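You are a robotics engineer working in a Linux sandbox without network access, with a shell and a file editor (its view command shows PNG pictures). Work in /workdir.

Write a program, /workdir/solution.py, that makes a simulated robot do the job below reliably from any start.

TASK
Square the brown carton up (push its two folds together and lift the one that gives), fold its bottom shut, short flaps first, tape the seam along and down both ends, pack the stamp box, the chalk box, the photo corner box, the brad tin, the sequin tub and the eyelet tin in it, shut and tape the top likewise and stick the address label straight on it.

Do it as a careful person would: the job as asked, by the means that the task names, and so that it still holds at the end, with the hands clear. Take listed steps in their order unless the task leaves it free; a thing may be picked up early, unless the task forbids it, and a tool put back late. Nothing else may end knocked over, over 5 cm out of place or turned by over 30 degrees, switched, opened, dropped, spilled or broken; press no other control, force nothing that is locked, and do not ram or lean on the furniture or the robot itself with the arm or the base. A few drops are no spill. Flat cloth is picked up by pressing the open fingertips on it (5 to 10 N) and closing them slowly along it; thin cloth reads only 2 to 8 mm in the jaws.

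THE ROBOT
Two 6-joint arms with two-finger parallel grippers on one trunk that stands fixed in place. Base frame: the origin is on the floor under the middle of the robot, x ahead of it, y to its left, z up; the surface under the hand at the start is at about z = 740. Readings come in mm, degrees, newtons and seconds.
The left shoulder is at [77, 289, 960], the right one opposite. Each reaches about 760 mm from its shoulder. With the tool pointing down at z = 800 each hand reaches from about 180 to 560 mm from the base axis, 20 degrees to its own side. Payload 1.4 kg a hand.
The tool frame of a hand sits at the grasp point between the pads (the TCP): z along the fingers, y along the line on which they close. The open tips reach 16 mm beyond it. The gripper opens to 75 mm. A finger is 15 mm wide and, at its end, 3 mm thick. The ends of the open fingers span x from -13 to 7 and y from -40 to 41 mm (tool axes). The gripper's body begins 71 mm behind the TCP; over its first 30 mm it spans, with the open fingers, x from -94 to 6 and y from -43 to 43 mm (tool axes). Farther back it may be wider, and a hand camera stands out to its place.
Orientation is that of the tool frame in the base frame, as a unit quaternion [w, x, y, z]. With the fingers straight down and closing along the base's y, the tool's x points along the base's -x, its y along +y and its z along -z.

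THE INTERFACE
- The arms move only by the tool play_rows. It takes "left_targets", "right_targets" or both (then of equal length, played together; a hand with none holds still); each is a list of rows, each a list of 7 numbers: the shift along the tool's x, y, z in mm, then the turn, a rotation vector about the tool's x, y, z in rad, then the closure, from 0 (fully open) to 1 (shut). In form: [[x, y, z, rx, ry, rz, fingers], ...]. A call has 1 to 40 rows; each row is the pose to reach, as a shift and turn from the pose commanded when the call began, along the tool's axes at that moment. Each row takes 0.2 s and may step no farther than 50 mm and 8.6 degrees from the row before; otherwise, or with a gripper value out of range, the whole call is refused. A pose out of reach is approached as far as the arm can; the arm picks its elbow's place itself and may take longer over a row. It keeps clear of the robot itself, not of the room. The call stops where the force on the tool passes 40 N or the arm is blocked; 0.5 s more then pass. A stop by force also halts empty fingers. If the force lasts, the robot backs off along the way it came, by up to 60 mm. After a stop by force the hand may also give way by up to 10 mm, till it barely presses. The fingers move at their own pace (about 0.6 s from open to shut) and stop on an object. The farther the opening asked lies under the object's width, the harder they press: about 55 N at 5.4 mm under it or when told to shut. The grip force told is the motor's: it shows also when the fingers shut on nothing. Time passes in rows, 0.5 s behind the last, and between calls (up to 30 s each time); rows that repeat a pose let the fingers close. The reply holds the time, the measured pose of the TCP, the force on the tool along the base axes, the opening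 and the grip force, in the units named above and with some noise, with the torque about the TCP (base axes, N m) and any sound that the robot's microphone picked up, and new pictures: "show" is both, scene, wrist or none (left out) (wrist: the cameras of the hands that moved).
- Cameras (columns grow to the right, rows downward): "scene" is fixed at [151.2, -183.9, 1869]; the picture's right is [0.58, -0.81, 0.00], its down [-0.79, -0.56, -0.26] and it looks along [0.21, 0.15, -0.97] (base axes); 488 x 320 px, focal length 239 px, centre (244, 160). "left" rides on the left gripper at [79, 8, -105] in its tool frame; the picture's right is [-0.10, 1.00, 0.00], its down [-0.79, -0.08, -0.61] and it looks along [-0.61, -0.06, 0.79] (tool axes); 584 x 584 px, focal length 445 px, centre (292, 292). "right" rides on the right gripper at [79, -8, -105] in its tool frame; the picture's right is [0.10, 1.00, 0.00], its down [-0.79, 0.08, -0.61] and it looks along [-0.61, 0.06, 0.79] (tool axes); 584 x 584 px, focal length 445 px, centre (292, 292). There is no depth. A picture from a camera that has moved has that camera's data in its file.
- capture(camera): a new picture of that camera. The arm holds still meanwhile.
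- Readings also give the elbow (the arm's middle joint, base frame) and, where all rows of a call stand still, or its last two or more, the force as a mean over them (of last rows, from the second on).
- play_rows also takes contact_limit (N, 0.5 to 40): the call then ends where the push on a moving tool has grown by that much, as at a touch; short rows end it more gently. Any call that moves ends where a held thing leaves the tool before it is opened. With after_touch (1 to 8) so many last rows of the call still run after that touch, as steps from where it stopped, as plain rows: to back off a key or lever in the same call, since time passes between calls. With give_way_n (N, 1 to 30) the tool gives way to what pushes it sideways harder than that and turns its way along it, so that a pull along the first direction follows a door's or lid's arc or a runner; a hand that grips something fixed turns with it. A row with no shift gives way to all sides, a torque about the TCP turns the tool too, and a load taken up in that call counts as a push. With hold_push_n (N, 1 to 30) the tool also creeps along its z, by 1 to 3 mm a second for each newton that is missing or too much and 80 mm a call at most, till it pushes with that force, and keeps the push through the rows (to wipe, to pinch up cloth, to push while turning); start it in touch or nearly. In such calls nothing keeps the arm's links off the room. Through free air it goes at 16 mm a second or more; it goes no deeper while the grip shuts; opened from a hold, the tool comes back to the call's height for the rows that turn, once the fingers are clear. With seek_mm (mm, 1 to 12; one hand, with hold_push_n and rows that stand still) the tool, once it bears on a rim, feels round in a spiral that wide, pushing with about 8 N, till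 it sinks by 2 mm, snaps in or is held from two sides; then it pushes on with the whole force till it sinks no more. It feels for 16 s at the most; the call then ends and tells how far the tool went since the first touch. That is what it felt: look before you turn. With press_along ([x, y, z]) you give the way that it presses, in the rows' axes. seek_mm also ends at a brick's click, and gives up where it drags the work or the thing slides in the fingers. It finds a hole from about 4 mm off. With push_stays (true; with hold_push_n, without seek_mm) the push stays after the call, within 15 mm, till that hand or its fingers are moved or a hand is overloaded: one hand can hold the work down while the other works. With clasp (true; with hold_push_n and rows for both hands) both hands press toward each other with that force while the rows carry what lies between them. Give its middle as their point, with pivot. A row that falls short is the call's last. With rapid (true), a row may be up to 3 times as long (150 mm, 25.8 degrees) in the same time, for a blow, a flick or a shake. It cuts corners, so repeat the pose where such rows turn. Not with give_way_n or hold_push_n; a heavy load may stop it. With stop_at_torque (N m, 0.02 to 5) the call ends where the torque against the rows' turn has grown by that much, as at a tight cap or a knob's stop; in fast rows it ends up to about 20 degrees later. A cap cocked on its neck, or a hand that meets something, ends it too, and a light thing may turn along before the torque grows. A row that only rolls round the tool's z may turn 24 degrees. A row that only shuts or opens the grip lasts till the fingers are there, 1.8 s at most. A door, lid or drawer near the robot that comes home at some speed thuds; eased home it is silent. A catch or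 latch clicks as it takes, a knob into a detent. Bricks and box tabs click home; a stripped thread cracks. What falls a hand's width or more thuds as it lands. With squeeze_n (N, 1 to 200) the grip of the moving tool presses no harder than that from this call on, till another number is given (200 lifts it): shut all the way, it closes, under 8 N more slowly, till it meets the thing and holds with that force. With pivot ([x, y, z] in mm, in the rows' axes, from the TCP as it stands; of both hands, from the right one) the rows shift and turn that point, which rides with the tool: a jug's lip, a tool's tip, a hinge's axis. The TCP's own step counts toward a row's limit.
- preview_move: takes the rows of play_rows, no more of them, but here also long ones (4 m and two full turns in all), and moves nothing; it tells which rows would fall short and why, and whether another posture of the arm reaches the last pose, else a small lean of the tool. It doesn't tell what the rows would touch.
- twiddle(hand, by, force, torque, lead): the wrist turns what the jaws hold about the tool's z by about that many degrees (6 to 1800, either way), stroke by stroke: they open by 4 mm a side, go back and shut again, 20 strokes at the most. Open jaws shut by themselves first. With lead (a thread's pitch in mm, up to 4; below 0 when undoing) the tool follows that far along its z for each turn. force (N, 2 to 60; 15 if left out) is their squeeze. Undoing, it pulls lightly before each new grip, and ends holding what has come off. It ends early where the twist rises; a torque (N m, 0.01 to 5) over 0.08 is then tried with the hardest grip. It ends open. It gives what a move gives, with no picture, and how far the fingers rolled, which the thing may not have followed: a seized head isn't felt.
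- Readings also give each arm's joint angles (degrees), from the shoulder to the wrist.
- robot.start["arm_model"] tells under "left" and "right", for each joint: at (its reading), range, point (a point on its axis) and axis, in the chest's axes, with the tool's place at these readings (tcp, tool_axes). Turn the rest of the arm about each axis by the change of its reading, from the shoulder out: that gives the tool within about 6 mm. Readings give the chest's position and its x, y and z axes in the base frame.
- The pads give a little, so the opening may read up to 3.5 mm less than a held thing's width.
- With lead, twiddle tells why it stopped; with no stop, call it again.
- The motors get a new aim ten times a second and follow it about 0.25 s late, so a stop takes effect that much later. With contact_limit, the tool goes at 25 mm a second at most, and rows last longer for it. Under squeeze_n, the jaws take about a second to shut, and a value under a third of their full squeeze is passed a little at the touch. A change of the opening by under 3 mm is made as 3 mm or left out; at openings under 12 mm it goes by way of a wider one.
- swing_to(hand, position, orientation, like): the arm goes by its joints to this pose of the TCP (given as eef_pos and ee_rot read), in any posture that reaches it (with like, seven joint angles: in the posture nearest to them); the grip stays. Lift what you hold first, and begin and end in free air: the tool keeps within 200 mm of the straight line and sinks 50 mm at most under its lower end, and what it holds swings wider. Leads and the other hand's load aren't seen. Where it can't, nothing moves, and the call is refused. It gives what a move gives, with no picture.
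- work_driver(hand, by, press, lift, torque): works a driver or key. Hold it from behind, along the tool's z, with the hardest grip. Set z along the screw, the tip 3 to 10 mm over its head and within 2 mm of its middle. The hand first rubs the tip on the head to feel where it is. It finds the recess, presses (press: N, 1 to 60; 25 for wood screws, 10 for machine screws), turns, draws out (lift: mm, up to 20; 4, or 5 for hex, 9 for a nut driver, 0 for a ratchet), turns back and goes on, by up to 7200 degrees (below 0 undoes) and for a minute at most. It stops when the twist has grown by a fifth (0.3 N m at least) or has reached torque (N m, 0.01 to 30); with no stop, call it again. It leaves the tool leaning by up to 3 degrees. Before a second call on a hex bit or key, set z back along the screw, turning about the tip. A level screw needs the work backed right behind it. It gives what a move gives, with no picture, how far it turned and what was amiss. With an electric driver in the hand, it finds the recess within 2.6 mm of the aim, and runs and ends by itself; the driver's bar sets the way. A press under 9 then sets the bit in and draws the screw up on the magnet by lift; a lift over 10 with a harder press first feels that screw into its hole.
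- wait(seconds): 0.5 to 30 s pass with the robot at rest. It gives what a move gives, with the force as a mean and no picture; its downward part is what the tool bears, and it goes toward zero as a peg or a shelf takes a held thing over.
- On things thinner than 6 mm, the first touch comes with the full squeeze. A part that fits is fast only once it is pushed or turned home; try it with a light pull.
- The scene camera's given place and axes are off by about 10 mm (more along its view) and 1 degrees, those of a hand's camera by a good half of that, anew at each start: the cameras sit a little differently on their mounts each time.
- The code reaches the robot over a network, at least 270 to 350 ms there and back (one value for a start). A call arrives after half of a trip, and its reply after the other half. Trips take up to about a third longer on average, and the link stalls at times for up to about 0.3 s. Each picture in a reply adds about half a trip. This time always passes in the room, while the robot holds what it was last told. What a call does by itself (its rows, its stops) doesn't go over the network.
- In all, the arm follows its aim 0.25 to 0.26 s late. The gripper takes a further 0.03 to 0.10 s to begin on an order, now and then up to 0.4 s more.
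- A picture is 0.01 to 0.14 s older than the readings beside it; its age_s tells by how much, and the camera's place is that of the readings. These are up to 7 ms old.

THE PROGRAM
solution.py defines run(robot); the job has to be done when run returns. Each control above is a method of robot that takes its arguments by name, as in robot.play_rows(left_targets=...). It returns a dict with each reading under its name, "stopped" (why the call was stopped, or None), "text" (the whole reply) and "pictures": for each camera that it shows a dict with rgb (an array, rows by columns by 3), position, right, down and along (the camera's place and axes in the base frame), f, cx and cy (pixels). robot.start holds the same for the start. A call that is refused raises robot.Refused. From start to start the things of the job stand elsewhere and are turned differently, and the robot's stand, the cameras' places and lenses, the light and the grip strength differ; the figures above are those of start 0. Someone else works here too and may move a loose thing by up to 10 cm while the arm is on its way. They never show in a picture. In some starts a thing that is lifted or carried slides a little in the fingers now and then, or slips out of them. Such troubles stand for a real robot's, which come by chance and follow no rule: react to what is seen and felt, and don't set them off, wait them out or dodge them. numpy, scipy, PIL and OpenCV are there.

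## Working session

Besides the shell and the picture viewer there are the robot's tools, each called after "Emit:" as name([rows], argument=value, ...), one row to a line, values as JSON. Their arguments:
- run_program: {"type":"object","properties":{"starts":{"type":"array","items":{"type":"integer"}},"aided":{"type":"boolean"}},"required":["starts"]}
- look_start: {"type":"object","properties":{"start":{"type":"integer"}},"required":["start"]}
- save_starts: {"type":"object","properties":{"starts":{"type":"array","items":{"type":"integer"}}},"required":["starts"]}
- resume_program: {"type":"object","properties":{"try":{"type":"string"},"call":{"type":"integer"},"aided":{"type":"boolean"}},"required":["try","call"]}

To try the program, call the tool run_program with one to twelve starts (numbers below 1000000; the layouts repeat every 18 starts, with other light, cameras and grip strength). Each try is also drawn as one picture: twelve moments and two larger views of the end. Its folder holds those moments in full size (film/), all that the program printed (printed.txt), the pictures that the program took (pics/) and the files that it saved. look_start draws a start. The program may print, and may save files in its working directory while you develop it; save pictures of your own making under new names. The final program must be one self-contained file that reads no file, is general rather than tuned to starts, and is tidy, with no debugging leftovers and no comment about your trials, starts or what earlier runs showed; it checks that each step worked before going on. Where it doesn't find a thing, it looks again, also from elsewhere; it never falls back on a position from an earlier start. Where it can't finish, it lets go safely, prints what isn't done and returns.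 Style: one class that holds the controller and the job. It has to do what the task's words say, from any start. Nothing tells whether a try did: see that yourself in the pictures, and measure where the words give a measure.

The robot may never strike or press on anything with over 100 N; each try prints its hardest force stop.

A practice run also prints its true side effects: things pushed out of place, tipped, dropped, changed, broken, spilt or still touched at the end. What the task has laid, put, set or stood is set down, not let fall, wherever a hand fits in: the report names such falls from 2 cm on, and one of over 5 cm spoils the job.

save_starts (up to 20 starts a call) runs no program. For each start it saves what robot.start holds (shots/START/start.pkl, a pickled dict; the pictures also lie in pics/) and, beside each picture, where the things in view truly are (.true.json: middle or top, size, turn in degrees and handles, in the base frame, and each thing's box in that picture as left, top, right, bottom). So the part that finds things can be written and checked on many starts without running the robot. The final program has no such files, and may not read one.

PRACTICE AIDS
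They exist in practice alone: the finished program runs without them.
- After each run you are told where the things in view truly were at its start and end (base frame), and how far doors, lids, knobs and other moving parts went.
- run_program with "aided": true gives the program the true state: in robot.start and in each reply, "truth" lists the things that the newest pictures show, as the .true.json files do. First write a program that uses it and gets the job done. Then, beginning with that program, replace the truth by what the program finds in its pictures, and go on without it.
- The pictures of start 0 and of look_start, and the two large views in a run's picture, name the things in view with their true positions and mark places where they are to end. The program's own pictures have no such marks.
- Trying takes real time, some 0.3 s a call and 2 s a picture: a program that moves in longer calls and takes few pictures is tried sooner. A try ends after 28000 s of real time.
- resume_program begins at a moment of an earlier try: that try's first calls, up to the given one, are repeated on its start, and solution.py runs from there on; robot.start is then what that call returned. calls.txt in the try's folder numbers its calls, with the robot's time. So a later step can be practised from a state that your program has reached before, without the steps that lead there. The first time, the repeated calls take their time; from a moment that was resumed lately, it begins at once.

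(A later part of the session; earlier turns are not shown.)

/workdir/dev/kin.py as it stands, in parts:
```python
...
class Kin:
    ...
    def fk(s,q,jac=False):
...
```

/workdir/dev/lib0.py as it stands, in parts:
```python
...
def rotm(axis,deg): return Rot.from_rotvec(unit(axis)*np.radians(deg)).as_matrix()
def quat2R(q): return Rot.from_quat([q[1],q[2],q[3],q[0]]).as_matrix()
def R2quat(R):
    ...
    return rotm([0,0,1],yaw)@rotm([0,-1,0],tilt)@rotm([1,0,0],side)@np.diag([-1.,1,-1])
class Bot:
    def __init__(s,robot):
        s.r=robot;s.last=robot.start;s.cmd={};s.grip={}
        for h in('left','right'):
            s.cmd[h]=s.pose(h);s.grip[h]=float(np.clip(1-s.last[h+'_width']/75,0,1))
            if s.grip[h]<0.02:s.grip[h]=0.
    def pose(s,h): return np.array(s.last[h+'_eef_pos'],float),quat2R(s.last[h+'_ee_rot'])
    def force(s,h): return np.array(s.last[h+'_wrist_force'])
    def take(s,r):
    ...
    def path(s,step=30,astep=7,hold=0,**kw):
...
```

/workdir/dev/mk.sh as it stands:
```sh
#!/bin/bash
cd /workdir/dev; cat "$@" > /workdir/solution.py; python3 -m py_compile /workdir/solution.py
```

View /workdir/v/a.png

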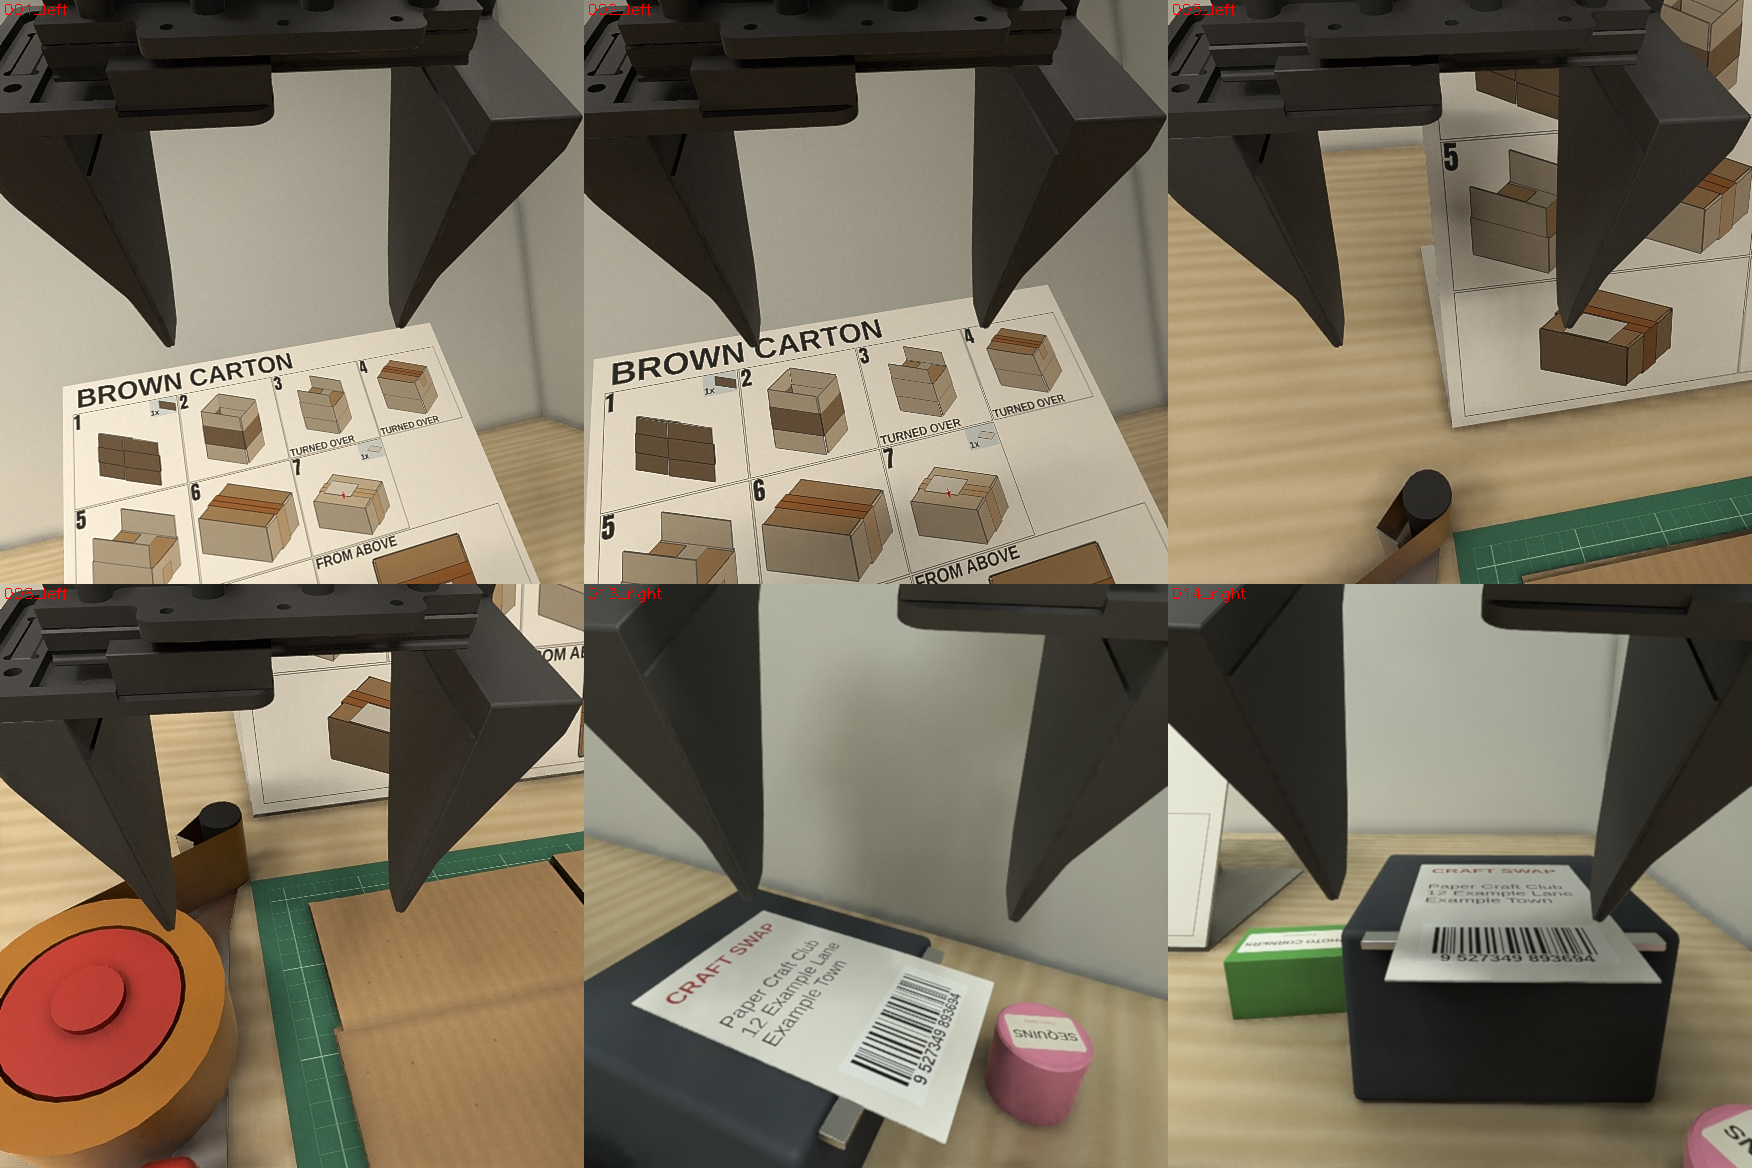

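```bash
cd /workdir/dev && python3 - <<'E'
import pickle,numpy as np
from kin import *
np.set_printoptions(precision=2,suppress=True,linewidth=150)
for s in [0,1,5,9,13]:
    st=pickle.load(open(f'/workdir/shots/{s}/start.pkl','rb'))
    for side in('left','right'):
        k=Kin(side,st);p,R,J,P=k.fk(np.radians([0,0,90,0,90,0.]),True)
        print(s,side,p,P[1:].ravel(),J[3:,4],J[3:,5],st['arm_model'][side]['range'][6],st['pictures'][side]['f'],st['pictures'][side]['rgb'].shape)
for s in range(18):
    st=pickle.load(open(f'/workdir/shots/{s}/start.pkl','rb'))
    o=[]
    for side in('left','right'):
        c=st['pictures'][side];q=st[side+'_ee_rot'];R=Rot.from_quat([*q[1:],q[0]]).as_matrix()
        o+=[R.T@(c['position']-st[side+'_eef_pos']),R.T@c['along'],c['f'],c['rgb'].shape[:2]]
    print(s,*o,st['pictures']['scene']['f'],st['pictures']['scene']['rgb'].shape[:2])
E
```

```text
0 left [ 565.31  299.97 1240.02] [  79.97  299.99  960.     80.02  300.01 1223.99  324.99  299.97 1284.01  398.95  299.95 1323.47  434.29  299.96 1284.06] [-0.  0.  1.] [-1.  0. -0.] [-118.0, 118.0] 445.3 (584, 584, 3)
0 right [ 565.29 -299.93 1239.96] [  79.97 -299.99  960.     80.   -299.92 1224.03  325.02 -299.96 1283.97  398.98 -299.91 1323.47  434.34 -299.92 1283.96] [ 0. -0. -1.] [ 1. -0. -0.] [-118.0, 118.0] 445.3 (584, 584, 3)
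1 left [ 565.28  299.99 1239.95] [  80.03  299.97  960.     80.02  299.95 1223.94  324.99  300.01 1283.95  398.97  300.   1323.53  434.32  300.04 1283.96] [ 0. -0.  1.] [-1. -0.  0.] [-118.0, 118.0] 445.3 (584, 584, 3)
1 right [ 565.31 -299.98 1239.91] [  80.   -299.93  960.     79.99 -300.01 1224.02  325.06 -300.02 1283.98  399.07 -299.96 1323.47  434.37 -300.   1283.92] [-0.  0. -1.] [ 1.  0. -0.] [-118.0, 118.0] 445.3 (584, 584, 3)
5 left [ 565.3   299.94 1240.06] [  80.06  299.98  960.     80.05  299.99 1223.98  324.97  300.   1283.98  398.93  300.02 1323.54  434.31  299.94 1284.06] [-0.  0.  1.] [-1.  0. -0.] [-118.0, 118.0] 445.3 (584, 584, 3)
5 right [ 565.28 -300.06 1239.95] [  79.94 -299.97  960.     80.02 -299.96 1223.98  325.03 -299.99 1283.93  399.01 -300.   1323.45  434.24 -300.01 1283.89] [-0. -0. -1.] [ 1. -0. -0.] [-118.0, 118.0] 445.3 (584, 584, 3)
9 left [ 565.3   299.99 1240.01] [  80.01  300.03  960.     80.06  299.96 1224.04  324.98  299.95 1284.01  399.04  300.02 1323.5   434.31  299.96 1284.01] [ 0. -0.  1.] [-1. -0.  0.] [-118.0, 118.0] 445.3 (584, 584, 3)
9 right [ 565.27 -300.03 1239.99] [  80.04 -299.98  960.     80.06 -299.96 1223.98  324.98 -299.99 1283.95  399.01 -299.98 1323.48  434.29 -300.01 1283.99] [-0. -0. -1.] [ 1. -0. -0.] [-118.0, 118.0] 445.3 (584, 584, 3)
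13 left [ 565.34  299.95 1240.01] [  79.96  299.95  960.     79.95  299.96 1224.02  325.02  300.03 1283.99  399.02  299.98 1323.53  434.33  300.01 1283.94] [-0.  0.  1.] [-1. -0. -0.] [-118.0, 118.0] 445.3 (584, 584, 3)
13 right [ 565.28 -300.03 1240.07] [  80.02 -299.98  960.     80.01 -299.97 1223.96  324.99 -299.95 1284.05  398.98 -300.03 1323.49  434.3  -300.   1284.08] [ 0.  0. -1.] [ 1. -0.  0.] [-118.0, 118.0] 445.3 (584, 584, 3)
0 [  79.11    7.5  -105.87] [-0.61 -0.06  0.79] 445.3 (584, 584) [  78.98   -7.43 -103.61] [-0.61  0.06  0.79] 445.3 (584, 584) 238.9 (320, 488)
1 [  79.34    7.37 -105.35] [-0.61 -0.06  0.79] 445.3 (584, 584) [  79.25   -7.91 -103.95] [-0.61  0.06  0.79] 445.3 (584, 584) 435.9 (320, 488)
2 [  79.31    7.78 -105.44] [-0.61 -0.06  0.79] 445.3 (584, 584) [  79.15   -7.8  -103.74] [-0.61  0.06  0.79] 445.3 (584, 584) 265.9 (320, 488)
3 [  79.22    8.07 -105.92] [-0.61 -0.06  0.79] 445.3 (584, 584) [  78.92   -7.95 -103.54] [-0.61  0.06  0.79] 445.3 (584, 584) 390.7 (320, 488)
4 [  78.85    7.92 -105.4 ] [-0.61 -0.06  0.79] 445.3 (584, 584) [  79.32   -8.01 -103.43] [-0.61  0.06  0.79] 445.3 (584, 584) 439.6 (320, 488)
5 [  79.22    7.74 -105.46] [-0.61 -0.06  0.79] 445.3 (584, 584) [  78.98   -7.87 -103.62] [-0.61  0.06  0.79] 445.3 (584, 584) 375.3 (320, 488)
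6 [  79.22    8.03 -105.6 ] [-0.61 -0.06  0.79] 445.3 (584, 584) [  79.2    -7.79 -103.99] [-0.61  0.06  0.79] 445.3 (584, 584) 439.6 (320, 488)
7 [  79.43    7.51 -105.62] [-0.61 -0.06  0.79] 445.3 (584, 584) [  79.39   -7.46 -103.58] [-0.61  0.06  0.79] 445.3 (584, 584) 439.6 (320, 488)
8 [  79.41    7.79 -105.66] [-0.61 -0.06  0.79] 445.3 (584, 584) [  79.91   -7.41 -103.18] [-0.61  0.06  0.79] 445.3 (584, 584) 439.6 (320, 488)
9 [  79.25    7.99 -105.72] [-0.61 -0.06  0.79] 445.3 (584, 584) [  79.45   -7.88 -103.47] [-0.61  0.06  0.79] 445.3 (584, 584) 249.5 (320, 488)
10 [  79.4     7.76 -105.56] [-0.61 -0.06  0.79] 445.3 (584, 584) [  79.21   -7.96 -103.89] [-0.61  0.06  0.79] 445.3 (584, 584) 439.6 (320, 488)
11 [  78.91    7.5  -105.48] [-0.61 -0.06  0.79] 445.3 (584, 584) [  79.61   -7.99 -103.81] [-0.61  0.06  0.79] 445.3 (584, 584) 439.6 (320, 488)
12 [  77.87    7.83 -103.75] [-0.61 -0.06  0.79] 445.3 (584, 584) [  78.98   -8.   -103.44] [-0.61  0.06  0.79] 445.3 (584, 584) 439.6 (320, 488)
13 [  78.93    7.65 -105.26] [-0.61 -0.06  0.79] 445.3 (584, 584) [  79.44   -7.72 -103.63] [-0.61  0.06  0.79] 445.3 (584, 584) 439.6 (320, 488)
14 [  79.37    7.87 -105.24] [-0.61 -0.06  0.79] 445.3 (584, 584) [  79.08   -7.8  -103.63] [-0.61  0.06  0.79] 445.3 (584, 584) 439.6 (320, 488)
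15 [  80.97    7.67 -103.76] [-0.61 -0.06  0.79] 445.3 (584, 584) [  79.39   -7.66 -104.01] [-0.61  0.06  0.79] 445.3 (584, 584) 398.3 (320, 488)
16 [  79.13    8.04 -105.53] [-0.61 -0.06  0.79] 445.3 (584, 584) [  79.12   -7.76 -103.71] [-0.61  0.06  0.79] 445.3 (584, 584) 439.6 (320, 488)
17 [  78.75    7.66 -105.78] [-0.61 -0.06  0.79] 445.3 (584, 584) [  79.21   -7.53 -103.58] [-0.61  0.06  0.79] 445.3 (584, 584) 300.7 (320, 488)
```

```bash
cd /workdir/dev && cat > p0_head.py <<'E'
"""Erects, packs, tapes and labels a carton with two soft arms."""
import cv2
import numpy as np
from scipy import ndimage
from scipy.optimize import least_squares
from scipy.spatial.transform import Rotation

HANDS = ("left", "right")
X, Y, Z = np.eye(3)
TABLE = 740.0


def unit(v):
    v = np.asarray(v, float)
    return v / np.linalg.norm(v)


def turn(axis, degrees):
    return Rotation.from_rotvec(unit(axis) * np.radians(degrees)).as_matrix()


def rotvec(R):
    return Rotation.from_matrix(R).as_rotvec()


def angle_between(Ra, Rb):
    return np.degrees(np.linalg.norm(rotvec(Ra @ Rb.T)))


def frame(z, x=None, y=None):
    """Axes with the given z and an x or y as near as can be to the one given."""
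    z = unit(z)
    if x is not None:
        x = unit(np.asarray(x, float) - z * np.dot(x, z))
        return np.column_stack([x, np.cross(z, x), z])
    y = unit(np.asarray(y, float) - z * np.dot(y, z))
    return np.column_stack([np.cross(y, z), y, z])


def down(yaw=0.0, tilt=0.0, side=0.0):
    """Fingers down, then swung left by side, forward by tilt and turned by yaw."""
    return turn(Z, yaw) @ turn(-Y, tilt) @ turn(X, side) @ np.diag([-1.0, 1.0, -1.0])


def wrap(degrees, period=360.0):
    return (degrees + period / 2) % period - period / 2


# The arm: base yaw, three pitch joints, wrist yaw and roll (mm, rad).
BASE = {"left": np.array([60.0, 300.0, 960.0]), "right": np.array([60.0, -300.0, 960.0])}
SHOULDER_OUT, UPPER_ARM, FOREARM, WRIST_LINK = 20.0, 264.0, np.array([245.0, 60.0]), 74.0
TCP_FROM_WRIST = np.array([44.0, 0.0, 166.3])
JOINT_RANGE = np.radians([[-148, 148], [-88, 118], [-88, 85], [-88, 88], [-88, 88], [-118, 118]])
TOOL_AT_ZERO = np.array([[0.0, 0.0, 1.0], [0.0, 1.0, 0.0], [-1.0, 0.0, 0.0]])


def spin(axis, rad):
    c, s = np.cos(rad), np.sin(rad)
    i, j = (axis + 1) % 3, (axis + 2) % 3
    R = np.eye(3)
    R[i, i] = R[j, j] = c
    R[j, i], R[i, j] = s, -s
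    return R


def forward(hand, q):
    """TCP position, tool axes, and each joint's point and axis."""
    R1 = spin(2, q[0])
    R2 = R1 @ spin(1, q[1])
    R3 = R2 @ spin(1, q[2])
    R4 = R3 @ spin(1, q[3])
    R5 = R4 @ spin(2, q[4])
    R = R5 @ spin(0, q[5]) @ TOOL_AT_ZERO
    shoulder = BASE[hand] + R1[:, 0] * SHOULDER_OUT
    elbow = shoulder + R2[:, 2] * UPPER_ARM
    bend = elbow + R3[:, 0] * FOREARM[0] + R3[:, 2] * FOREARM[1]
    wrist = bend + R4[:, 0] * WRIST_LINK
    points = np.array([BASE[hand], shoulder, elbow, bend, wrist, wrist])
    axes = np.array([Z, R1[:, 1], R1[:, 1], R1[:, 1], R4[:, 2], R5[:, 0]])
    return wrist + R @ TCP_FROM_WRIST, R, points, axes


def jacobian(hand, q):
    p, _, points, axes = forward(hand, q)
    return np.vstack([np.cross(axes, p - points).T, axes.T])


def inverse(hand, p, R):
    """Joint angles for a pose, and the room to the nearest limit in degrees (below 0: out of reach)."""
    w = np.asarray(p, float) - R @ TCP_FROM_WRIST - BASE[hand]
    heading = np.arctan2(w[1], w[0])
    local = spin(2, -heading) @ R @ TOOL_AT_ZERO.T
    yaw = np.arcsin(np.clip(local[1, 0], -1, 1))
    pitch = np.arctan2(-local[2, 0], local[0, 0])
    if pitch < -np.pi / 2:
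        pitch += 2 * np.pi
    roll = np.arctan2(-local[1, 2], local[1, 1])
    out = np.hypot(w[0], w[1]) - SHOULDER_OUT - WRIST_LINK * np.cos(pitch)
    up = w[2] + WRIST_LINK * np.sin(pitch)
    fore, span = np.linalg.norm(FOREARM), np.hypot(out, up)
    cosine = (span ** 2 - UPPER_ARM ** 2 - fore ** 2) / (2 * UPPER_ARM * fore)
    bend = np.arccos(np.clip(cosine, -1, 1))
    shoulder = np.arctan2(out, up) - np.arctan2(fore * np.sin(bend), UPPER_ARM + fore * np.cos(bend))
    elbow = bend - np.arctan2(*FOREARM)
    q = np.array([heading, shoulder, elbow, pitch - shoulder - elbow, yaw, roll])
    room = np.degrees(min((q - JOINT_RANGE[:, 0]).min(), (JOINT_RANGE[:, 1] - q).min()))
    return q, min(room, (UPPER_ARM + fore - 4 - span) / 2)

E
python3 - <<'E'
import pickle
exec(open('/workdir/dev/p0_head.py').read())
np.set_printoptions(precision=2,suppress=True,linewidth=150)
for s in [0,1,5]:
    st=pickle.load(open(f'/workdir/shots/{s}/start.pkl','rb'))
    for h in HANDS:
        q=st[h+'_ee_rot'];R=Rotation.from_quat([*q[1:],q[0]]).as_matrix()
        q,room=inverse(h,st[h+'_eef_pos'],R);print(np.degrees(q),room,st[h+'_joint angles'],forward(h,q)[0]-st[h+'_eef_pos'],angle_between(forward(h,q)[1],R))
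E
```

```text
[-32.71  18.21  -7.31  78.72  -0.17 -31.79] 9.27528713473052 [32.7, 18.2, 0.0, 82.6, 78.7, 89.8, 31.9] [0. 0. 0.] 6.4616078171229455e-15
[29.35 12.92  6.03 70.24  0.99 28.78] 17.7565999755672 [29.4, 13.0, 0.0, 96.0, 70.3, 89.0, 28.8] [ 0.  0. -0.] 7.768515455963888e-15
[-47.14  22.08  -6.65  73.29   0.52 -46.21] 14.710160329763495 [47.1, 22.1, 0.0, 83.3, 73.4, 90.6, 46.3] [0. 0. 0.] 3.132912969510534e-15
[-0.48 10.48  9.04 69.57  0.48 -1.74] 18.430764471527542 [-0.5, 10.5, 0.0, 99.1, 69.6, 89.5, -1.8] [ 0.  0. -0.] 4.916889391135157e-15
[22.05  7.01 13.98 70.54  1.1  21.24] 17.45612098630798 [-22.0, 7.0, 0.0, 104.0, 70.5, 91.1, -21.2] [0. 0. 0.] 5.8685303040537454e-15
[-44.73   4.88  16.15  69.69   0.25 -43.7 ] 18.30792373931621 [-44.7, 4.9, 0.0, 106.1, 69.7, 89.8, -43.7] [-0.  0. -0.] 8.356404751406421e-15
```

```bash
cd /workdir/dev && cat > devlog.py <<'E'

import pickle, time
np.set_printoptions(precision=1,suppress=True,linewidth=170)
class Logged:
    "dev only: records calls"
    def __init__(s,robot):
        s.r=robot;s.start=robot.start;s.Refused=robot.Refused;s.log=[('start',{},robot.start)];s.n=0
    def __getattr__(s,name):
        f=getattr(s.r,name)
        def call(**kw):
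            r=f(**kw);s.n+=1;s.log.append((name,kw,r));return r
        return call
    def save(s,extra=None):
        pickle.dump(dict(log=s.log,extra=extra),open('log.pkl','wb'))
E
cat > e2.py <<'E'
def run(robot):
    robot=Logged(robot);b=Bot(robot);rng=np.random.default_rng(1);rec=[]
    C=np.array([425,-10,745.])
    def sample(h):
        sg=1 if h=='left' else -1
        while 1:
            R=down(rng.uniform(-100,40)*sg,rng.uniform(0,65),rng.uniform(-25,25))
            p=np.array([rng.uniform(280,520),sg*rng.uniform(0,260),rng.uniform(830,1080)])
            q,room=inverse(h,p,R)
            if room<6:continue
            cam=p+R@[79,0,-105];al=R@unit([-0.35,0,0.93])
            if al[2]>-0.4:continue
            hit=cam+al*(745-cam[2])/al[2]
            if abs(hit[0]-C[0])>130 or abs(hit[1]-C[1])>170:continue
            if (p+R@[-94,0,-71])[0]>600 or cam[2]<830 or cam[0]<230 or p[0]>500:continue
            return q
    def jgo(h,q1,**kw):
        q0=inverse(h,*b.cmd[h])[0];n=8
        W=[forward(h,q0+(q1-q0)*(i+1)/n)[:2] for i in range(n)]
        r=b.path(**{h:W},step=40,astep=8,hold=2,**kw);rec.append((h,q0,q1,len(robot.log)-1));return r
    park={'left':inverse('left',[330,420,960],down(20))[0],'right':inverse('right',[330,-420,960],down(-20))[0]}
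    jgo('right',park['right'])
    for h in HANDS:
        for i in range(20):
            jgo(h,sample(h),show='wrist')
        jgo(h,park[h])
    robot.save(rec)
E
python3 - <<'E'
s=open('/workdir/dev/lib0.py').read()
i=s.index('def quat2R');j=s.index('def down');k=s.index('class Bot')
open('/workdir/dev/bot0.py','w').write("Rot=Rotation\n"+s[i:j]+s[k:])
E
./mk.sh p0_head.py devlog.py bot0.py e2.py
```

```text
(no output)
```

Emit:
run_program(starts=[10,28,46], aided=true)

```text
start 10: the program ran to its end; ended at 153 s after 43 calls; force stops 0; side effects: none; picture: runs/005_start10/film.png
truly, at the start (base frame, mm): brown carton middle [425.0, 120.0, 743.0], turned -90.0 degrees; stamp box middle [292.0, -210.0, 756.0], turned -115.0 degrees; brown carton inside top [380.0, 120.0, 825.0], turned -90.0 degrees; chalk box middle [455.0, -221.0, 752.0], turned 52.0 degrees; photo corner box middle [447.0, -447.0, 757.0], turned -46.0 degrees; brad tin middle [598.0, -246.0, 752.0], turned -57.0 degrees; sequin tub middle [318.0, -399.0, 759.0], turned -71.0 degrees; eyelet tin middle [584.0, 459.0, 755.0], turned -74.0 degrees; address label middle [545.0, -358.0, 815.0], turned -90.0 degrees; brown carton left bottom flap middle [338.0, 150.0, 750.0], turned to 0.0 degrees (shut 90.0, open 0.0); brown carton front bottom flap middle [334.0, 120.0, 743.0], turned to 0.0 degrees (shut 90.0, open 0.0); brown carton left wall middle [425.0, 150.0, 750.0], turned to 2.0 degrees (shut 90.0, open 0.0); brown carton back bottom flap middle [334.0, -40.0, 753.0], turned to 0.0 degrees (shut 90.0, open 0.0); brown carton back wall middle [425.0, -40.0, 753.0], turned to 178.0 degrees (shut 90.0, open 0.0); brown carton left top flap middle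 [512.0, 150.0, 750.0], turned to 0.0 degrees (shut 90.0, open 0.0); brown carton front top flap middle [516.0, 120.0, 743.0], turned to 0.0 degrees (shut 90.0, open 0.0)
truly, at the end (base frame, mm): brown carton middle [425.0, 120.0, 743.0], turned -90.0 degrees; stamp box middle [292.0, -210.0, 756.0], turned -115.0 degrees; brown carton inside top [380.0, 120.0, 825.0], turned -90.0 degrees; chalk box middle [455.0, -221.0, 752.0], turned 52.0 degrees; photo corner box middle [447.0, -447.0, 757.0], turned -46.0 degrees; brad tin middle [598.0, -246.0, 752.0], turned -57.0 degrees; sequin tub middle [318.0, -399.0, 759.0], turned -71.0 degrees; eyelet tin middle [584.0, 459.0, 755.0], turned -74.0 degrees; address label middle [545.0, -358.0, 815.0], turned -90.0 degrees; red tape gun middle [448.0, 323.0, 769.0], turned 0.0 degrees; label feeder middle [571.0, -358.0, 777.0], turned -90.0 degrees; brown carton left bottom flap middle [338.0, 150.0, 750.0], turned to 0.0 degrees (shut 90.0, open 0.0); brown carton left wall middle [425.0, 150.0, 750.0], turned to 2.0 degrees (shut 90.0, open 0.0); brown carton front bottom flap middle [334.0, 120.0, 743.0], turned to 0.0 degrees (shut 90.0, open 0.0); brown carton left top flap middle [512.0, 150.0, 750.0], turned to 0.0 degrees (shut 90.0, open 0.0); brown carton front top flap middle [516.0, 120.0, 743.0], turned to 0.0 degrees (shut 90.0, open 0.0)
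truly, parts that move: brown carton left bottom flap turns from 90 (shut) to 0 (open) degrees: 0 at the start, 0 to 0 on the way, 0 at the end; brown carton front bottom flap turns from 90 (shut) to 0 (open) degrees: 0 at the start, 0 to 0 on the way, 0 at the end; brown carton left wall turns from 90 (shut) to 0 (open) degrees: 2 at the start, 2 to 2 on the way, 2 at the end; brown carton back bottom flap turns from 90 (shut) to 0 (open) degrees: 0 at the start, 0 to 0 on the way, 0 at the end; brown carton back wall turns from 90 (shut) to 0 (open) degrees: 178 at the start, 178 to 178 on the way, 178 at the end; brown carton left top flap turns from 90 (shut) to 0 (open) degrees: 0 at the start, 0 to 0 on the way, 0 at the end; brown carton front top flap turns from 90 (shut) to 0 (open) degrees: 0 at the start, 0 to 0 on the way, 0 at the end; brown carton back top flap turns from 90 (shut) to 0 (open) degrees: 0 at the start, 0 to 0 on the way, 0 at the end

start 28: the program ran to its end; ended at 152 s after 43 calls; force stops 0; side effects: none; picture: runs/005_start28/film.png
truly, at the start (base frame, mm): brown carton middle [425.0, 120.0, 743.0], turned -90.0 degrees; stamp box middle [292.0, -210.0, 756.0], turned -115.0 degrees; brown carton inside top [380.0, 120.0, 825.0], turned -90.0 degrees; chalk box middle [455.0, -221.0, 752.0], turned 52.0 degrees; photo corner box middle [447.0, -447.0, 757.0], turned -46.0 degrees; brad tin middle [598.0, -246.0, 752.0], turned -57.0 degrees; eyelet tin middle [584.0, 459.0, 755.0], turned -74.0 degrees; address label middle [545.0, -358.0, 815.0], turned -90.0 degrees; brown carton right bottom flap middle [338.0, -70.0, 746.0], turned to -0.0 degrees (shut 90.0, open 0.0); brown carton back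 bottom flap middle [334.0, -40.0, 753.0], turned to 0.0 degrees (shut 90.0, open 0.0); brown carton right wall middle [425.0, -70.0, 746.0], turned to 2.0 degrees (shut 90.0, open 0.0); brown carton back wall middle [425.0, -40.0, 753.0], turned to 178.0 degrees (shut 90.0, open 0.0); brown carton left bottom flap middle [338.0, 150.0, 750.0], turned to 0.0 degrees (shut 90.0, open 0.0); brown carton front bottom flap middle [334.0, 120.0, 743.0], turned to 0.0 degrees (shut 90.0, open 0.0); brown carton right top flap middle [512.0, -70.0, 746.0], turned to -0.0 degrees (shut 90.0, open 0.0); brown carton back top flap middle [516.0, -40.0, 753.0], turned to 0.0 degrees (shut 90.0, open 0.0)
truly, at the end (base frame, mm): brown carton middle [425.0, 120.0, 743.0], turned -90.0 degrees; stamp box middle [292.0, -210.0, 756.0], turned -115.0 degrees; brown carton inside top [380.0, 120.0, 825.0], turned -90.0 degrees; chalk box middle [455.0, -221.0, 752.0], turned 52.0 degrees; photo corner box middle [447.0, -447.0, 757.0], turned -46.0 degrees; brad tin middle [598.0, -246.0, 752.0], turned -57.0 degrees; sequin tub middle [318.0, -399.0, 759.0], turned -71.0 degrees; eyelet tin middle [584.0, 459.0, 755.0], turned -74.0 degrees; address label middle [545.0, -358.0, 815.0], turned -90.0 degrees; red tape gun middle [449.0, 322.0, 769.0], turned 0.0 degrees; label feeder middle [571.0, -358.0, 777.0], turned -90.0 degrees; brown carton left bottom flap middle [338.0, 150.0, 750.0], turned to 0.0 degrees (shut 90.0, open 0.0); brown carton left wall middle [425.0, 150.0, 750.0], turned to 2.0 degrees (shut 90.0, open 0.0); brown carton front bottom flap middle [334.0, 120.0, 743.0], turned to 0.0 degrees (shut 90.0, open 0.0); brown carton left top flap middle [512.0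, 150.0, 750.0], turned to 0.0 degrees (shut 90.0, open 0.0); brown carton right bottom flap middle [338.0, -70.0, 746.0], turned to -0.0 degrees (shut 90.0, open 0.0)
truly, parts that move: brown carton right bottom flap turns from 90 (shut) to 0 (open) degrees: -0 at the start, -0 to -0 on the way, -0 at the end; brown carton back bottom flap turns from 90 (shut) to 0 (open) degrees: 0 at the start, 0 to 0 on the way, 0 at the end; brown carton right wall turns from 90 (shut) to 0 (open) degrees: 2 at the start, 2 to 2 on the way, 2 at the end; brown carton back wall turns from 90 (shut) to 0 (open) degrees: 178 at the start, 178 to 178 on the way, 178 at the end; brown carton left bottom flap turns from 90 (shut) to 0 (open) degrees: 0 at the start, 0 to 0 on the way, 0 at the end; brown carton front bottom flap turns from 90 (shut) to 0 (open) degrees: 0 at the start, 0 to 0 on the way, 0 at the end; brown carton right top flap turns from 90 (shut) to 0 (open) degrees: -0 at the start, -0 to -0 on the way, -0 at the end; brown carton back top flap turns from 90 (shut) to 0 (open) degrees: 0 at the start, 0 to 0 on the way, 0 at the end

start 46: the program ran to its end; ended at 150 s after 43 calls; force stops 0; side effects: none; picture: runs/005_start46/film.png
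truly, at the start (base frame, mm): brown carton middle [425.0, 120.0, 743.0], turned -90.0 degrees; stamp box middle [292.0, -210.0, 756.0], turned -115.0 degrees; brown carton inside top [380.0, 120.0, 825.0], turned -90.0 degrees; chalk box middle [455.0, -221.0, 752.0], turned 52.0 degrees; photo corner box middle [447.0, -447.0, 757.0], turned -46.0 degrees; brad tin middle [598.0, -246.0, 752.0], turned -57.0 degrees; sequin tub middle [318.0, -399.0, 759.0], turned -71.0 degrees; eyelet tin middle [584.0, 459.0, 755.0], turned -74.0 degrees; address label middle [545.0, -358.0, 815.0], turned -90.0 degrees; brown carton front bottom flap middle [334.0, 120.0, 743.0], turned to 0.0 degrees (shut 90.0, open 0.0); brown carton left bottom flap middle [338.0, 150.0, 750.0], turned to 0.0 degrees (shut 90.0, open 0.0); brown carton back bottom flap middle [334.0, -40.0, 753.0], turned to 0.0 degrees (shut 90.0, open 0.0); brown carton left wall middle [425.0, 150.0, 750.0], turned to 2.0 degrees (shut 90.0, open 0.0); brown carton back wall middle [425.0, -40.0, 753.0], turned to 178.0 degrees (shut 90.0, open 0.0); brown carton right bottom flap middle [338.0, -70.0, 746.0], turned to -0.0 degrees (shut 90.0, open 0.0); brown carton left top flap middle [512.0, 150.0, 750.0], turned to 0.0 degrees (shut 90.0, open 0.0)
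truly, at the end (base frame, mm): brown carton middle [425.0, 120.0, 743.0], turned -90.0 degrees; stamp box middle [292.0, -210.0, 756.0], turned -115.0 degrees; brown carton inside top [380.0, 120.0, 825.0], turned -90.0 degrees; chalk box middle [455.0, -221.0, 752.0], turned 52.0 degrees; photo corner box middle [447.0, -447.0, 757.0], turned -46.0 degrees; brad tin middle [598.0, -246.0, 752.0], turned -57.0 degrees; sequin tub middle [318.0, -399.0, 759.0], turned -71.0 degrees; eyelet tin middle [584.0, 459.0, 755.0], turned -74.0 degrees; address label middle [545.0, -358.0, 815.0], turned -90.0 degrees; red tape gun middle [448.0, 323.0, 769.0], turned 0.0 degrees; label feeder middle [571.0, -358.0, 777.0], turned -90.0 degrees; brown carton left bottom flap middle [338.0, 150.0, 750.0], turned to 0.0 degrees (shut 90.0, open 0.0); brown carton left wall middle [425.0, 150.0, 750.0], turned to 2.0 degrees (shut 90.0, open 0.0); brown carton front bottom flap middle [334.0, 120.0, 743.0], turned to 0.0 degrees (shut 90.0, open 0.0); brown carton left top flap middle [512.0, 150.0, 750.0], turned to 0.0 degrees (shut 90.0, open 0.0); brown carton front top flap middle [516.0, 120.0, 743.0], turned to 0.0 degrees (shut 90.0, open 0.0)
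truly, parts that move: brown carton front bottom flap turns from 90 (shut) to 0 (open) degrees: 0 at the start, 0 to 0 on the way, 0 at the end; brown carton left bottom flap turns from 90 (shut) to 0 (open) degrees: 0 at the start, 0 to 0 on the way, 0 at the end; brown carton back bottom flap turns from 90 (shut) to 0 (open) degrees: 0 at the start, 0 to 0 on the way, 0 at the end; brown carton left wall turns from 90 (shut) to 0 (open) degrees: 2 at the start, 2 to 2 on the way, 2 at the end; brown carton back wall turns from 90 (shut) to 0 (open) degrees: 178 at the start, 178 to 178 on the way, 178 at the end; brown carton right bottom flap turns from 90 (shut) to 0 (open) degrees: -0 at the start, -0 to -0 on the way, -0 at the end; brown carton left top flap turns from 90 (shut) to 0 (open) degrees: 0 at the start, 0 to 0 on the way, 0 at the end; brown carton front top flap turns from 90 (shut) to 0 (open) degrees: 0 at the start, 0 to 0 on the way, 0 at the end
```

```bash
cd /workdir/dev; ls ../runs/005_start10; cat > an1.py <<'E'
import pickle
exec(open('/workdir/dev/p0_head.py').read())
np.set_printoptions(precision=2,suppress=True,linewidth=170)
def qof(h,r):
    a=r[h+'_joint angles'];sg=-1 if h=='left' else 1
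    return np.radians([sg*a[0],a[1],a[3]-90,a[4],-sg*(a[5]-90),sg*a[6]])
for s in [10,28,46]:
    D=pickle.load(open(f'../runs/005_start{s}/log.pkl','rb'))
    for H in HANDS:
        E=[];T=[];S=[]
        for h,q0,q1,i in D['extra']:
            if h!=H:continue
            r=D['log'][i][2];q=qof(h,r);J=jacobian(h,q);J[:3]/=1000
            tau=J.T@np.r_[r[h+'_mean force'],r[h+'_moment']]
            E.append(q-q1);T.append(tau);S.append(np.sign(q1-q0))
        E=np.array(E);T=np.array(T);S=np.array(S)
        if s==10 and H=='left':
            for e,t,sg in zip(E,T,S):print(np.degrees(e),t,sg.astype(int))
        out=[]
        for j in range(6):
            c,res,_,_=np.linalg.lstsq(np.c_[E[:,j],np.ones(len(E))],T[:,j],rcond=None)
            c2,res2,_,_=np.linalg.lstsq(np.c_[S[:,j],np.ones(len(E))],np.degrees(E[:,j]),rcond=None)
            out.append([*c,np.sqrt(res[0]/len(E)),*c2,np.sqrt(res2[0]/len(E))])
        print(s,H,'\n',np.array(out).T)
E
python3 an1.py
```

```text
calls.txt
film
film.png
log.pkl
pics
printed.txt
solution.py
[ 0.21  1.36  1.32 -1.04 -0.04 -1.2 ] [ 0.48  1.23  1.07  0.04  0.1  -0.08] [-1 -1 -1  1  1  1]
[ 0.27 -1.29 -0.63 -0.9  -1.02  0.67] [ 0.34 -0.83 -0.33  0.24  0.1   0.14] [-1  1  1  1  1 -1]
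[-0.53 -1.47  1.68  0.47  1.13 -1.26] [-1.43  1.09  3.01  2.33 -0.06 -0.61] [ 1  1 -1 -1 -1  1]
[ 0.36  1.86 -0.88  0.93 -1.07  1.03] [ 0.57 -0.75 -3.05 -2.26  0.09  0.02] [-1 -1  1 -1  1 -1]
[ 0.38 -1.27  1.39 -1.06  1.01 -0.94] [-0.11  1.43  3.52  2.54  0.14 -0.42] [-1  1 -1  1 -1  1]
[-0.5   1.91 -1.09  1.29 -0.99  0.9 ] [-0.15 -0.01 -2.32 -1.53  0.    0.  ] [ 1 -1  1 -1  1 -1]
[-0.34 -1.43  1.56 -1.5   1.17 -1.36] [-1.32  0.82  2.98  1.98 -0.1  -0.38] [ 1  1 -1  1 -1  1]
[ 0.2   1.63  0.83 -0.89 -0.95 -1.2 ] [ 0.18  1.28  1.17  0.05 -0.03 -0.1 ] [-1 -1 -1  1  1  1]
[ 0.29 -1.47  1.46  0.86  0.91  0.31] [-0.97  1.74  3.68  2.83  0.12 -0.5 ] [-1  1 -1 -1 -1 -1]
[ 0.39  2.46 -1.16  1.35 -1.17  0.93] [ 1.39 -0.95 -3.4  -2.73  0.45  0.53] [-1 -1  1 -1  1 -1]
[-0.6  -1.66  1.19 -0.96  1.22 -1.12] [-1.32  2.06  4.36  3.44 -0.23 -0.6 ] [ 1  1 -1  1 -1  1]
[ 0.58  1.42 -1.09  1.12 -1.16  1.2 ] [ 0.96 -0.8  -2.69 -1.83  0.29  0.31] [-1 -1  1 -1  1 -1]
[ 0.42 -1.47  1.55 -1.24 -0.99 -0.87] [ 0.09  1.48  3.65  2.58 -0.02 -0.38] [-1  1 -1  1  1  1]
[-0.35 -0.97 -1.25  1.07  0.98 -0.91] [-0.15 -1.31 -1.1  -0.21 -0.16 -0.13] [ 1  1  1 -1 -1  1]
[ 0.34  1.45  1.36 -1.39 -1.11  0.71] [ 0.37  1.66  1.1  -0.01  0.27  0.2 ] [-1 -1 -1  1  1 -1]
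[ 0.3  -1.25 -0.94  1.26  0.1   1.05] [ 0.54 -1.31 -0.97 -0.16  0.13  0.11] [-1  1  1 -1 -1 -1]
[ 0.55  1.41 -0.84 -1.26 -1.05  1.1 ] [ 0.53 -0.73 -2.72 -2.01  0.19  0.3 ] [-1 -1  1  1  1 -1]
[-0.04 -1.27  1.09 -0.97  0.95 -0.95] [-0.84  1.39  3.31  2.33  0.04 -0.47] [ 1  1 -1  1 -1  1]
[ 0.29 -1.55  0.97 -0.86 -0.97  0.76] [-0.49  1.83  3.67  2.91 -0.02 -0.38] [-1  1 -1  1  1 -1]
[ 0.52  1.12 -0.66  0.77 -1.18  1.24] [ 0.13 -0.77 -2.45 -1.54  0.09  0.25] [-1 -1  1 -1  1 -1]
[-0.45 -1.33  1.38 -1.05  1.    0.85] [-0.04  0.93  2.94  1.85  0.09  0.08] [ 1  1 -1  1 -1 -1]
10 left 
 [[ 74.63 -17.29 123.3  -53.66  -4.5   13.58]
 [ -0.2    0.43  -0.01   0.34   0.06  -0.11]
 [  0.55   1.07   1.06   1.66   0.13   0.22]
 [ -0.38  -1.5   -1.13  -1.05  -0.96  -0.99]
 [ -0.02   0.13   0.18  -0.04  -0.02  -0.1 ]
 [  0.14   0.28   0.23   0.23   0.3    0.22]]
10 right 
 [[ 41.3  -13.06 119.83 -36.49   5.48   3.63]
 [ -0.01  -0.02  -0.06   0.13  -0.    -0.03]
 [  0.44   0.86   0.9    1.52   0.17   0.19]
 [ -0.24  -1.35  -1.04  -1.11  -1.07  -0.71]
 [ -0.03   0.07   0.22   0.12  -0.03  -0.04]
 [  0.18   0.43   0.19   0.2    0.29   0.16]]
28 left 
 [[ 79.52 -17.34 118.59 -52.7   -3.46  12.77]
 [ -0.31   0.41  -0.11   0.59   0.05  -0.13]
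 [  0.53   1.09   1.05   1.64   0.15   0.23]
 [ -0.34  -1.53  -1.2   -1.11  -0.95  -1.01]
 [  0.06   0.07   0.24   0.1    0.07  -0.04]
 [  0.12   0.3    0.23   0.37   0.28   0.22]]
28 right 
 [[ 38.75 -17.01 128.44 -31.69   5.56   3.16]
 [ -0.01  -0.01  -0.25  -0.12   0.01  -0.02]
 [  0.5    0.83   1.06   1.57   0.16   0.18]
 [ -0.22  -1.24  -0.91  -1.1   -1.1   -0.72]
 [ -0.03   0.01   0.14   0.01  -0.09   0.04]
 [  0.17   0.37   0.24   0.16   0.29   0.1 ]]
46 left 
 [[ 78.11 -15.39 118.66 -47.25  -2.99  14.38]
 [ -0.31   0.38   0.11   0.4    0.03  -0.11]
 [  0.54   1.08   1.32   1.7    0.15   0.22]
 [ -0.32  -1.48  -1.05  -1.02  -0.98  -0.94]
 [  0.09   0.17   0.12   0.04  -0.06  -0.11]
 [  0.18   0.33   0.42   0.33   0.25   0.19]]
46 right 
 [[ 25.15 -15.01 130.12 -37.22   5.36   4.24]
 [  0.01  -0.04  -0.11   0.05   0.02  -0.02]
 [  0.52   0.91   0.88   1.5    0.16   0.18]
 [ -0.19  -1.28  -0.94  -1.11  -1.16  -0.79]
 [ -0.03   0.08   0.2    0.03  -0.08  -0.05]
 [  0.24   0.41   0.33   0.29   0.31   0.21]]
```

```bash
cd /workdir/dev; cat > an2.py <<'E'
exec(open('/workdir/dev/an1.py').read().split('for s in')[0])
rows=[]
for s in [10,28,46]:
    D=pickle.load(open(f'../runs/005_start{s}/log.pkl','rb'))
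    for h,q0,q1,i in D['extra']:
        r=D['log'][i][2];q=qof(h,r);J=jacobian(h,q);J[:3]/=1000
        rows.append((J,q-q1,np.array(r[h+'_mean force']),np.array(r[h+'_moment']),q,h))
def test(name,Af,tgt=2):
    A=np.vstack([Af(r)*r[1] for r in rows]);y=np.concatenate([r[tgt] for r in rows])
    c,*_=np.linalg.lstsq(A,y,rcond=None);print(name,c,np.std(y-A@c),np.std(y))
test('pinv Jv',lambda r:np.linalg.pinv(r[0][:3].T))
test('full',lambda r:np.linalg.pinv(r[0].T)[:3])
test('3',lambda r:np.c_[np.linalg.pinv(r[0][:3,:3].T),np.zeros((3,3))])
for w in [0.03,0.1,0.3,1,3]:
  for lam in [0.01,0.03,0.05,0.1]:
    def Af(r):
        J=r[0].copy();J[3:]*=w
        return (np.linalg.solve(J@J.T+lam**2*np.eye(6),J))[:3]
    test(f'dls {w} {lam}',Af)
test('M full',lambda r:np.linalg.pinv(r[0].T)[3:],3)
test('M Jw',lambda r:np.linalg.pinv(r[0][3:].T),3)
test('M Jw3',lambda r:np.c_[np.zeros((3,3)),np.linalg.pinv(r[0][3:,3:].T)],3)
E
python3 an2.py | sort -k1,1 -s | awk '{print}' | head -40
```

```text
3 [51.2  20.08 71.44  0.    0.    0.  ] 2.9105598887539768 4.901825062393034
M full [-1.24  0.   -0.52  3.76  4.71  3.88] 0.04546222964890665 0.10615286485364847
M Jw [ 0.49  0.3   2.36 18.75  6.04  9.46] 0.03397656082266255 0.10615286485364847
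M Jw3 [ 0.   -0.   -0.    5.12  5.7   4.19] 0.04150223068412575 0.10615286485364847
dls 0.03 0.01 [48.47 52.37 60.16 10.93 -2.11  6.39] 1.265259193443866 4.901825062393034
dls 0.03 0.03 [ 53.99  43.4  136.75  13.74 -16.31  14.83] 2.0874965540457775 4.901825062393034
dls 0.03 0.05 [ 55.03  37.34 172.71  12.04 -13.78  26.38] 2.2735346708947946 4.901825062393034
dls 0.03 0.1 [ 57.62  36.86 207.51   9.68 -14.68  49.02] 2.342316149787758 4.901825062393034
dls 0.1 0.01 [44.95 46.18 39.52  6.38 -0.33  3.9 ] 1.1157322374248524 4.901825062393034
dls 0.1 0.03 [48.25 52.76 58.97 10.32 -1.33  6.13] 1.2289839109008607 4.901825062393034
dls 0.1 0.05 [ 52.7   54.39  88.6   14.08 -11.84   9.35] 1.5869447540664043 4.901825062393034
dls 0.1 0.1 [ 58.36  49.61 158.44  13.49 -16.1   16.57] 2.0920888268065405 4.901825062393034
dls 0.3 0.01 [44.64 45.01 37.34  5.94 -0.48  3.7 ] 1.1343726359889998 4.901825062393034
dls 0.3 0.03 [45.43 47.78 42.46  6.67 -0.24  4.09] 1.0996918140553928 4.901825062393034
dls 0.3 0.05 [47.07 52.   52.09  8.04 -0.23  5.01] 1.1194262038217366 4.901825062393034
dls 0.3 0.1 [54.16 61.81 91.67 12.53 -4.09  8.95] 1.4513296170353926 4.901825062393034
dls 1 0.01 [44.61 44.86 37.08  5.88 -0.5   3.68] 1.1372969652822165 4.901825062393034
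dls 1 0.03 [45.11 46.71 40.28  6.22 -0.35  3.85] 1.1079634406061458 4.901825062393034
dls 1 0.05 [46.19 49.94 46.49  6.84 -0.24  4.28] 1.089221834865902 4.901825062393034
dls 1 0.1 [51.4  60.67 73.81  9.13 -1.34  6.59] 1.2326650222352007 4.901825062393034
dls 3 0.01 [44.6  44.85 37.06  5.88 -0.5   3.67] 1.1375626959440364 4.901825062393034
dls 3 0.03 [45.09 46.6  40.09  6.18 -0.36  3.83] 1.109180087409057 4.901825062393034
dls 3 0.05 [46.11 49.71 45.98  6.73 -0.26  4.22] 1.0884116543215854 4.901825062393034
dls 3 0.1 [51.15 60.35 72.01  8.76 -1.28  6.34] 1.2126372079246328 4.901825062393034
full [44.55 44.62 36.68  5.84 -0.53  3.66] 1.1422497151466693 4.901825062393034
pinv Jv [ 53.93  29.5  198.09  11.47 -16.79  52.12] 2.4040581268254906 4.901825062393034
```

```bash
cd /workdir/dev; cat > an3.py <<'E'
exec(open('/workdir/dev/an1.py').read().split('for s in')[0])
def proj(c,P):
    d=np.asarray(P,float)-c['position'];z=d@c['along']
    return np.c_[c['cx']+c['f']*(d@c['right'])/z,c['cy']+c['f']*(d@c['down'])/z]
if __name__=='__main__':
  D=pickle.load(open(f'../runs/005_start10/log.pkl','rb'));ims=[]
  for h,q0,q1,i in D['extra']:
    r=D['log'][i][2]
    if not r.get('pictures'):continue
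    c=r['pictures'][h];im=c['rgb'][:,:,::-1].copy()
    for poly in [[(294,-150,755),(556,-150,755),(556,70,755),(294,70,755)],[(298,70,755),(552,70,755),(552,230,749),(298,230,749)]]:
        P=np.array(poly,float)
        for a,b in zip(P,np.roll(P,1,0)):
            pts=np.linspace(a,b,40);pts=pts[(pts-c['position'])@c['along']>30]
            for u in proj(c,pts):cv2.circle(im,tuple(int(x) for x in np.clip(u,-9999,9999)),1,(0,0,255),-1)
    ims.append(cv2.resize(im[::-1,::-1],(390,390),interpolation=cv2.INTER_AREA))
  sel=ims[0:6]+ims[20:26]
  cv2.imwrite('../v/a.png',np.vstack([np.hstack(sel[i:i+4]) for i in range(0,12,4)]))
E
python3 an3.py
```

```text
(no output)
```

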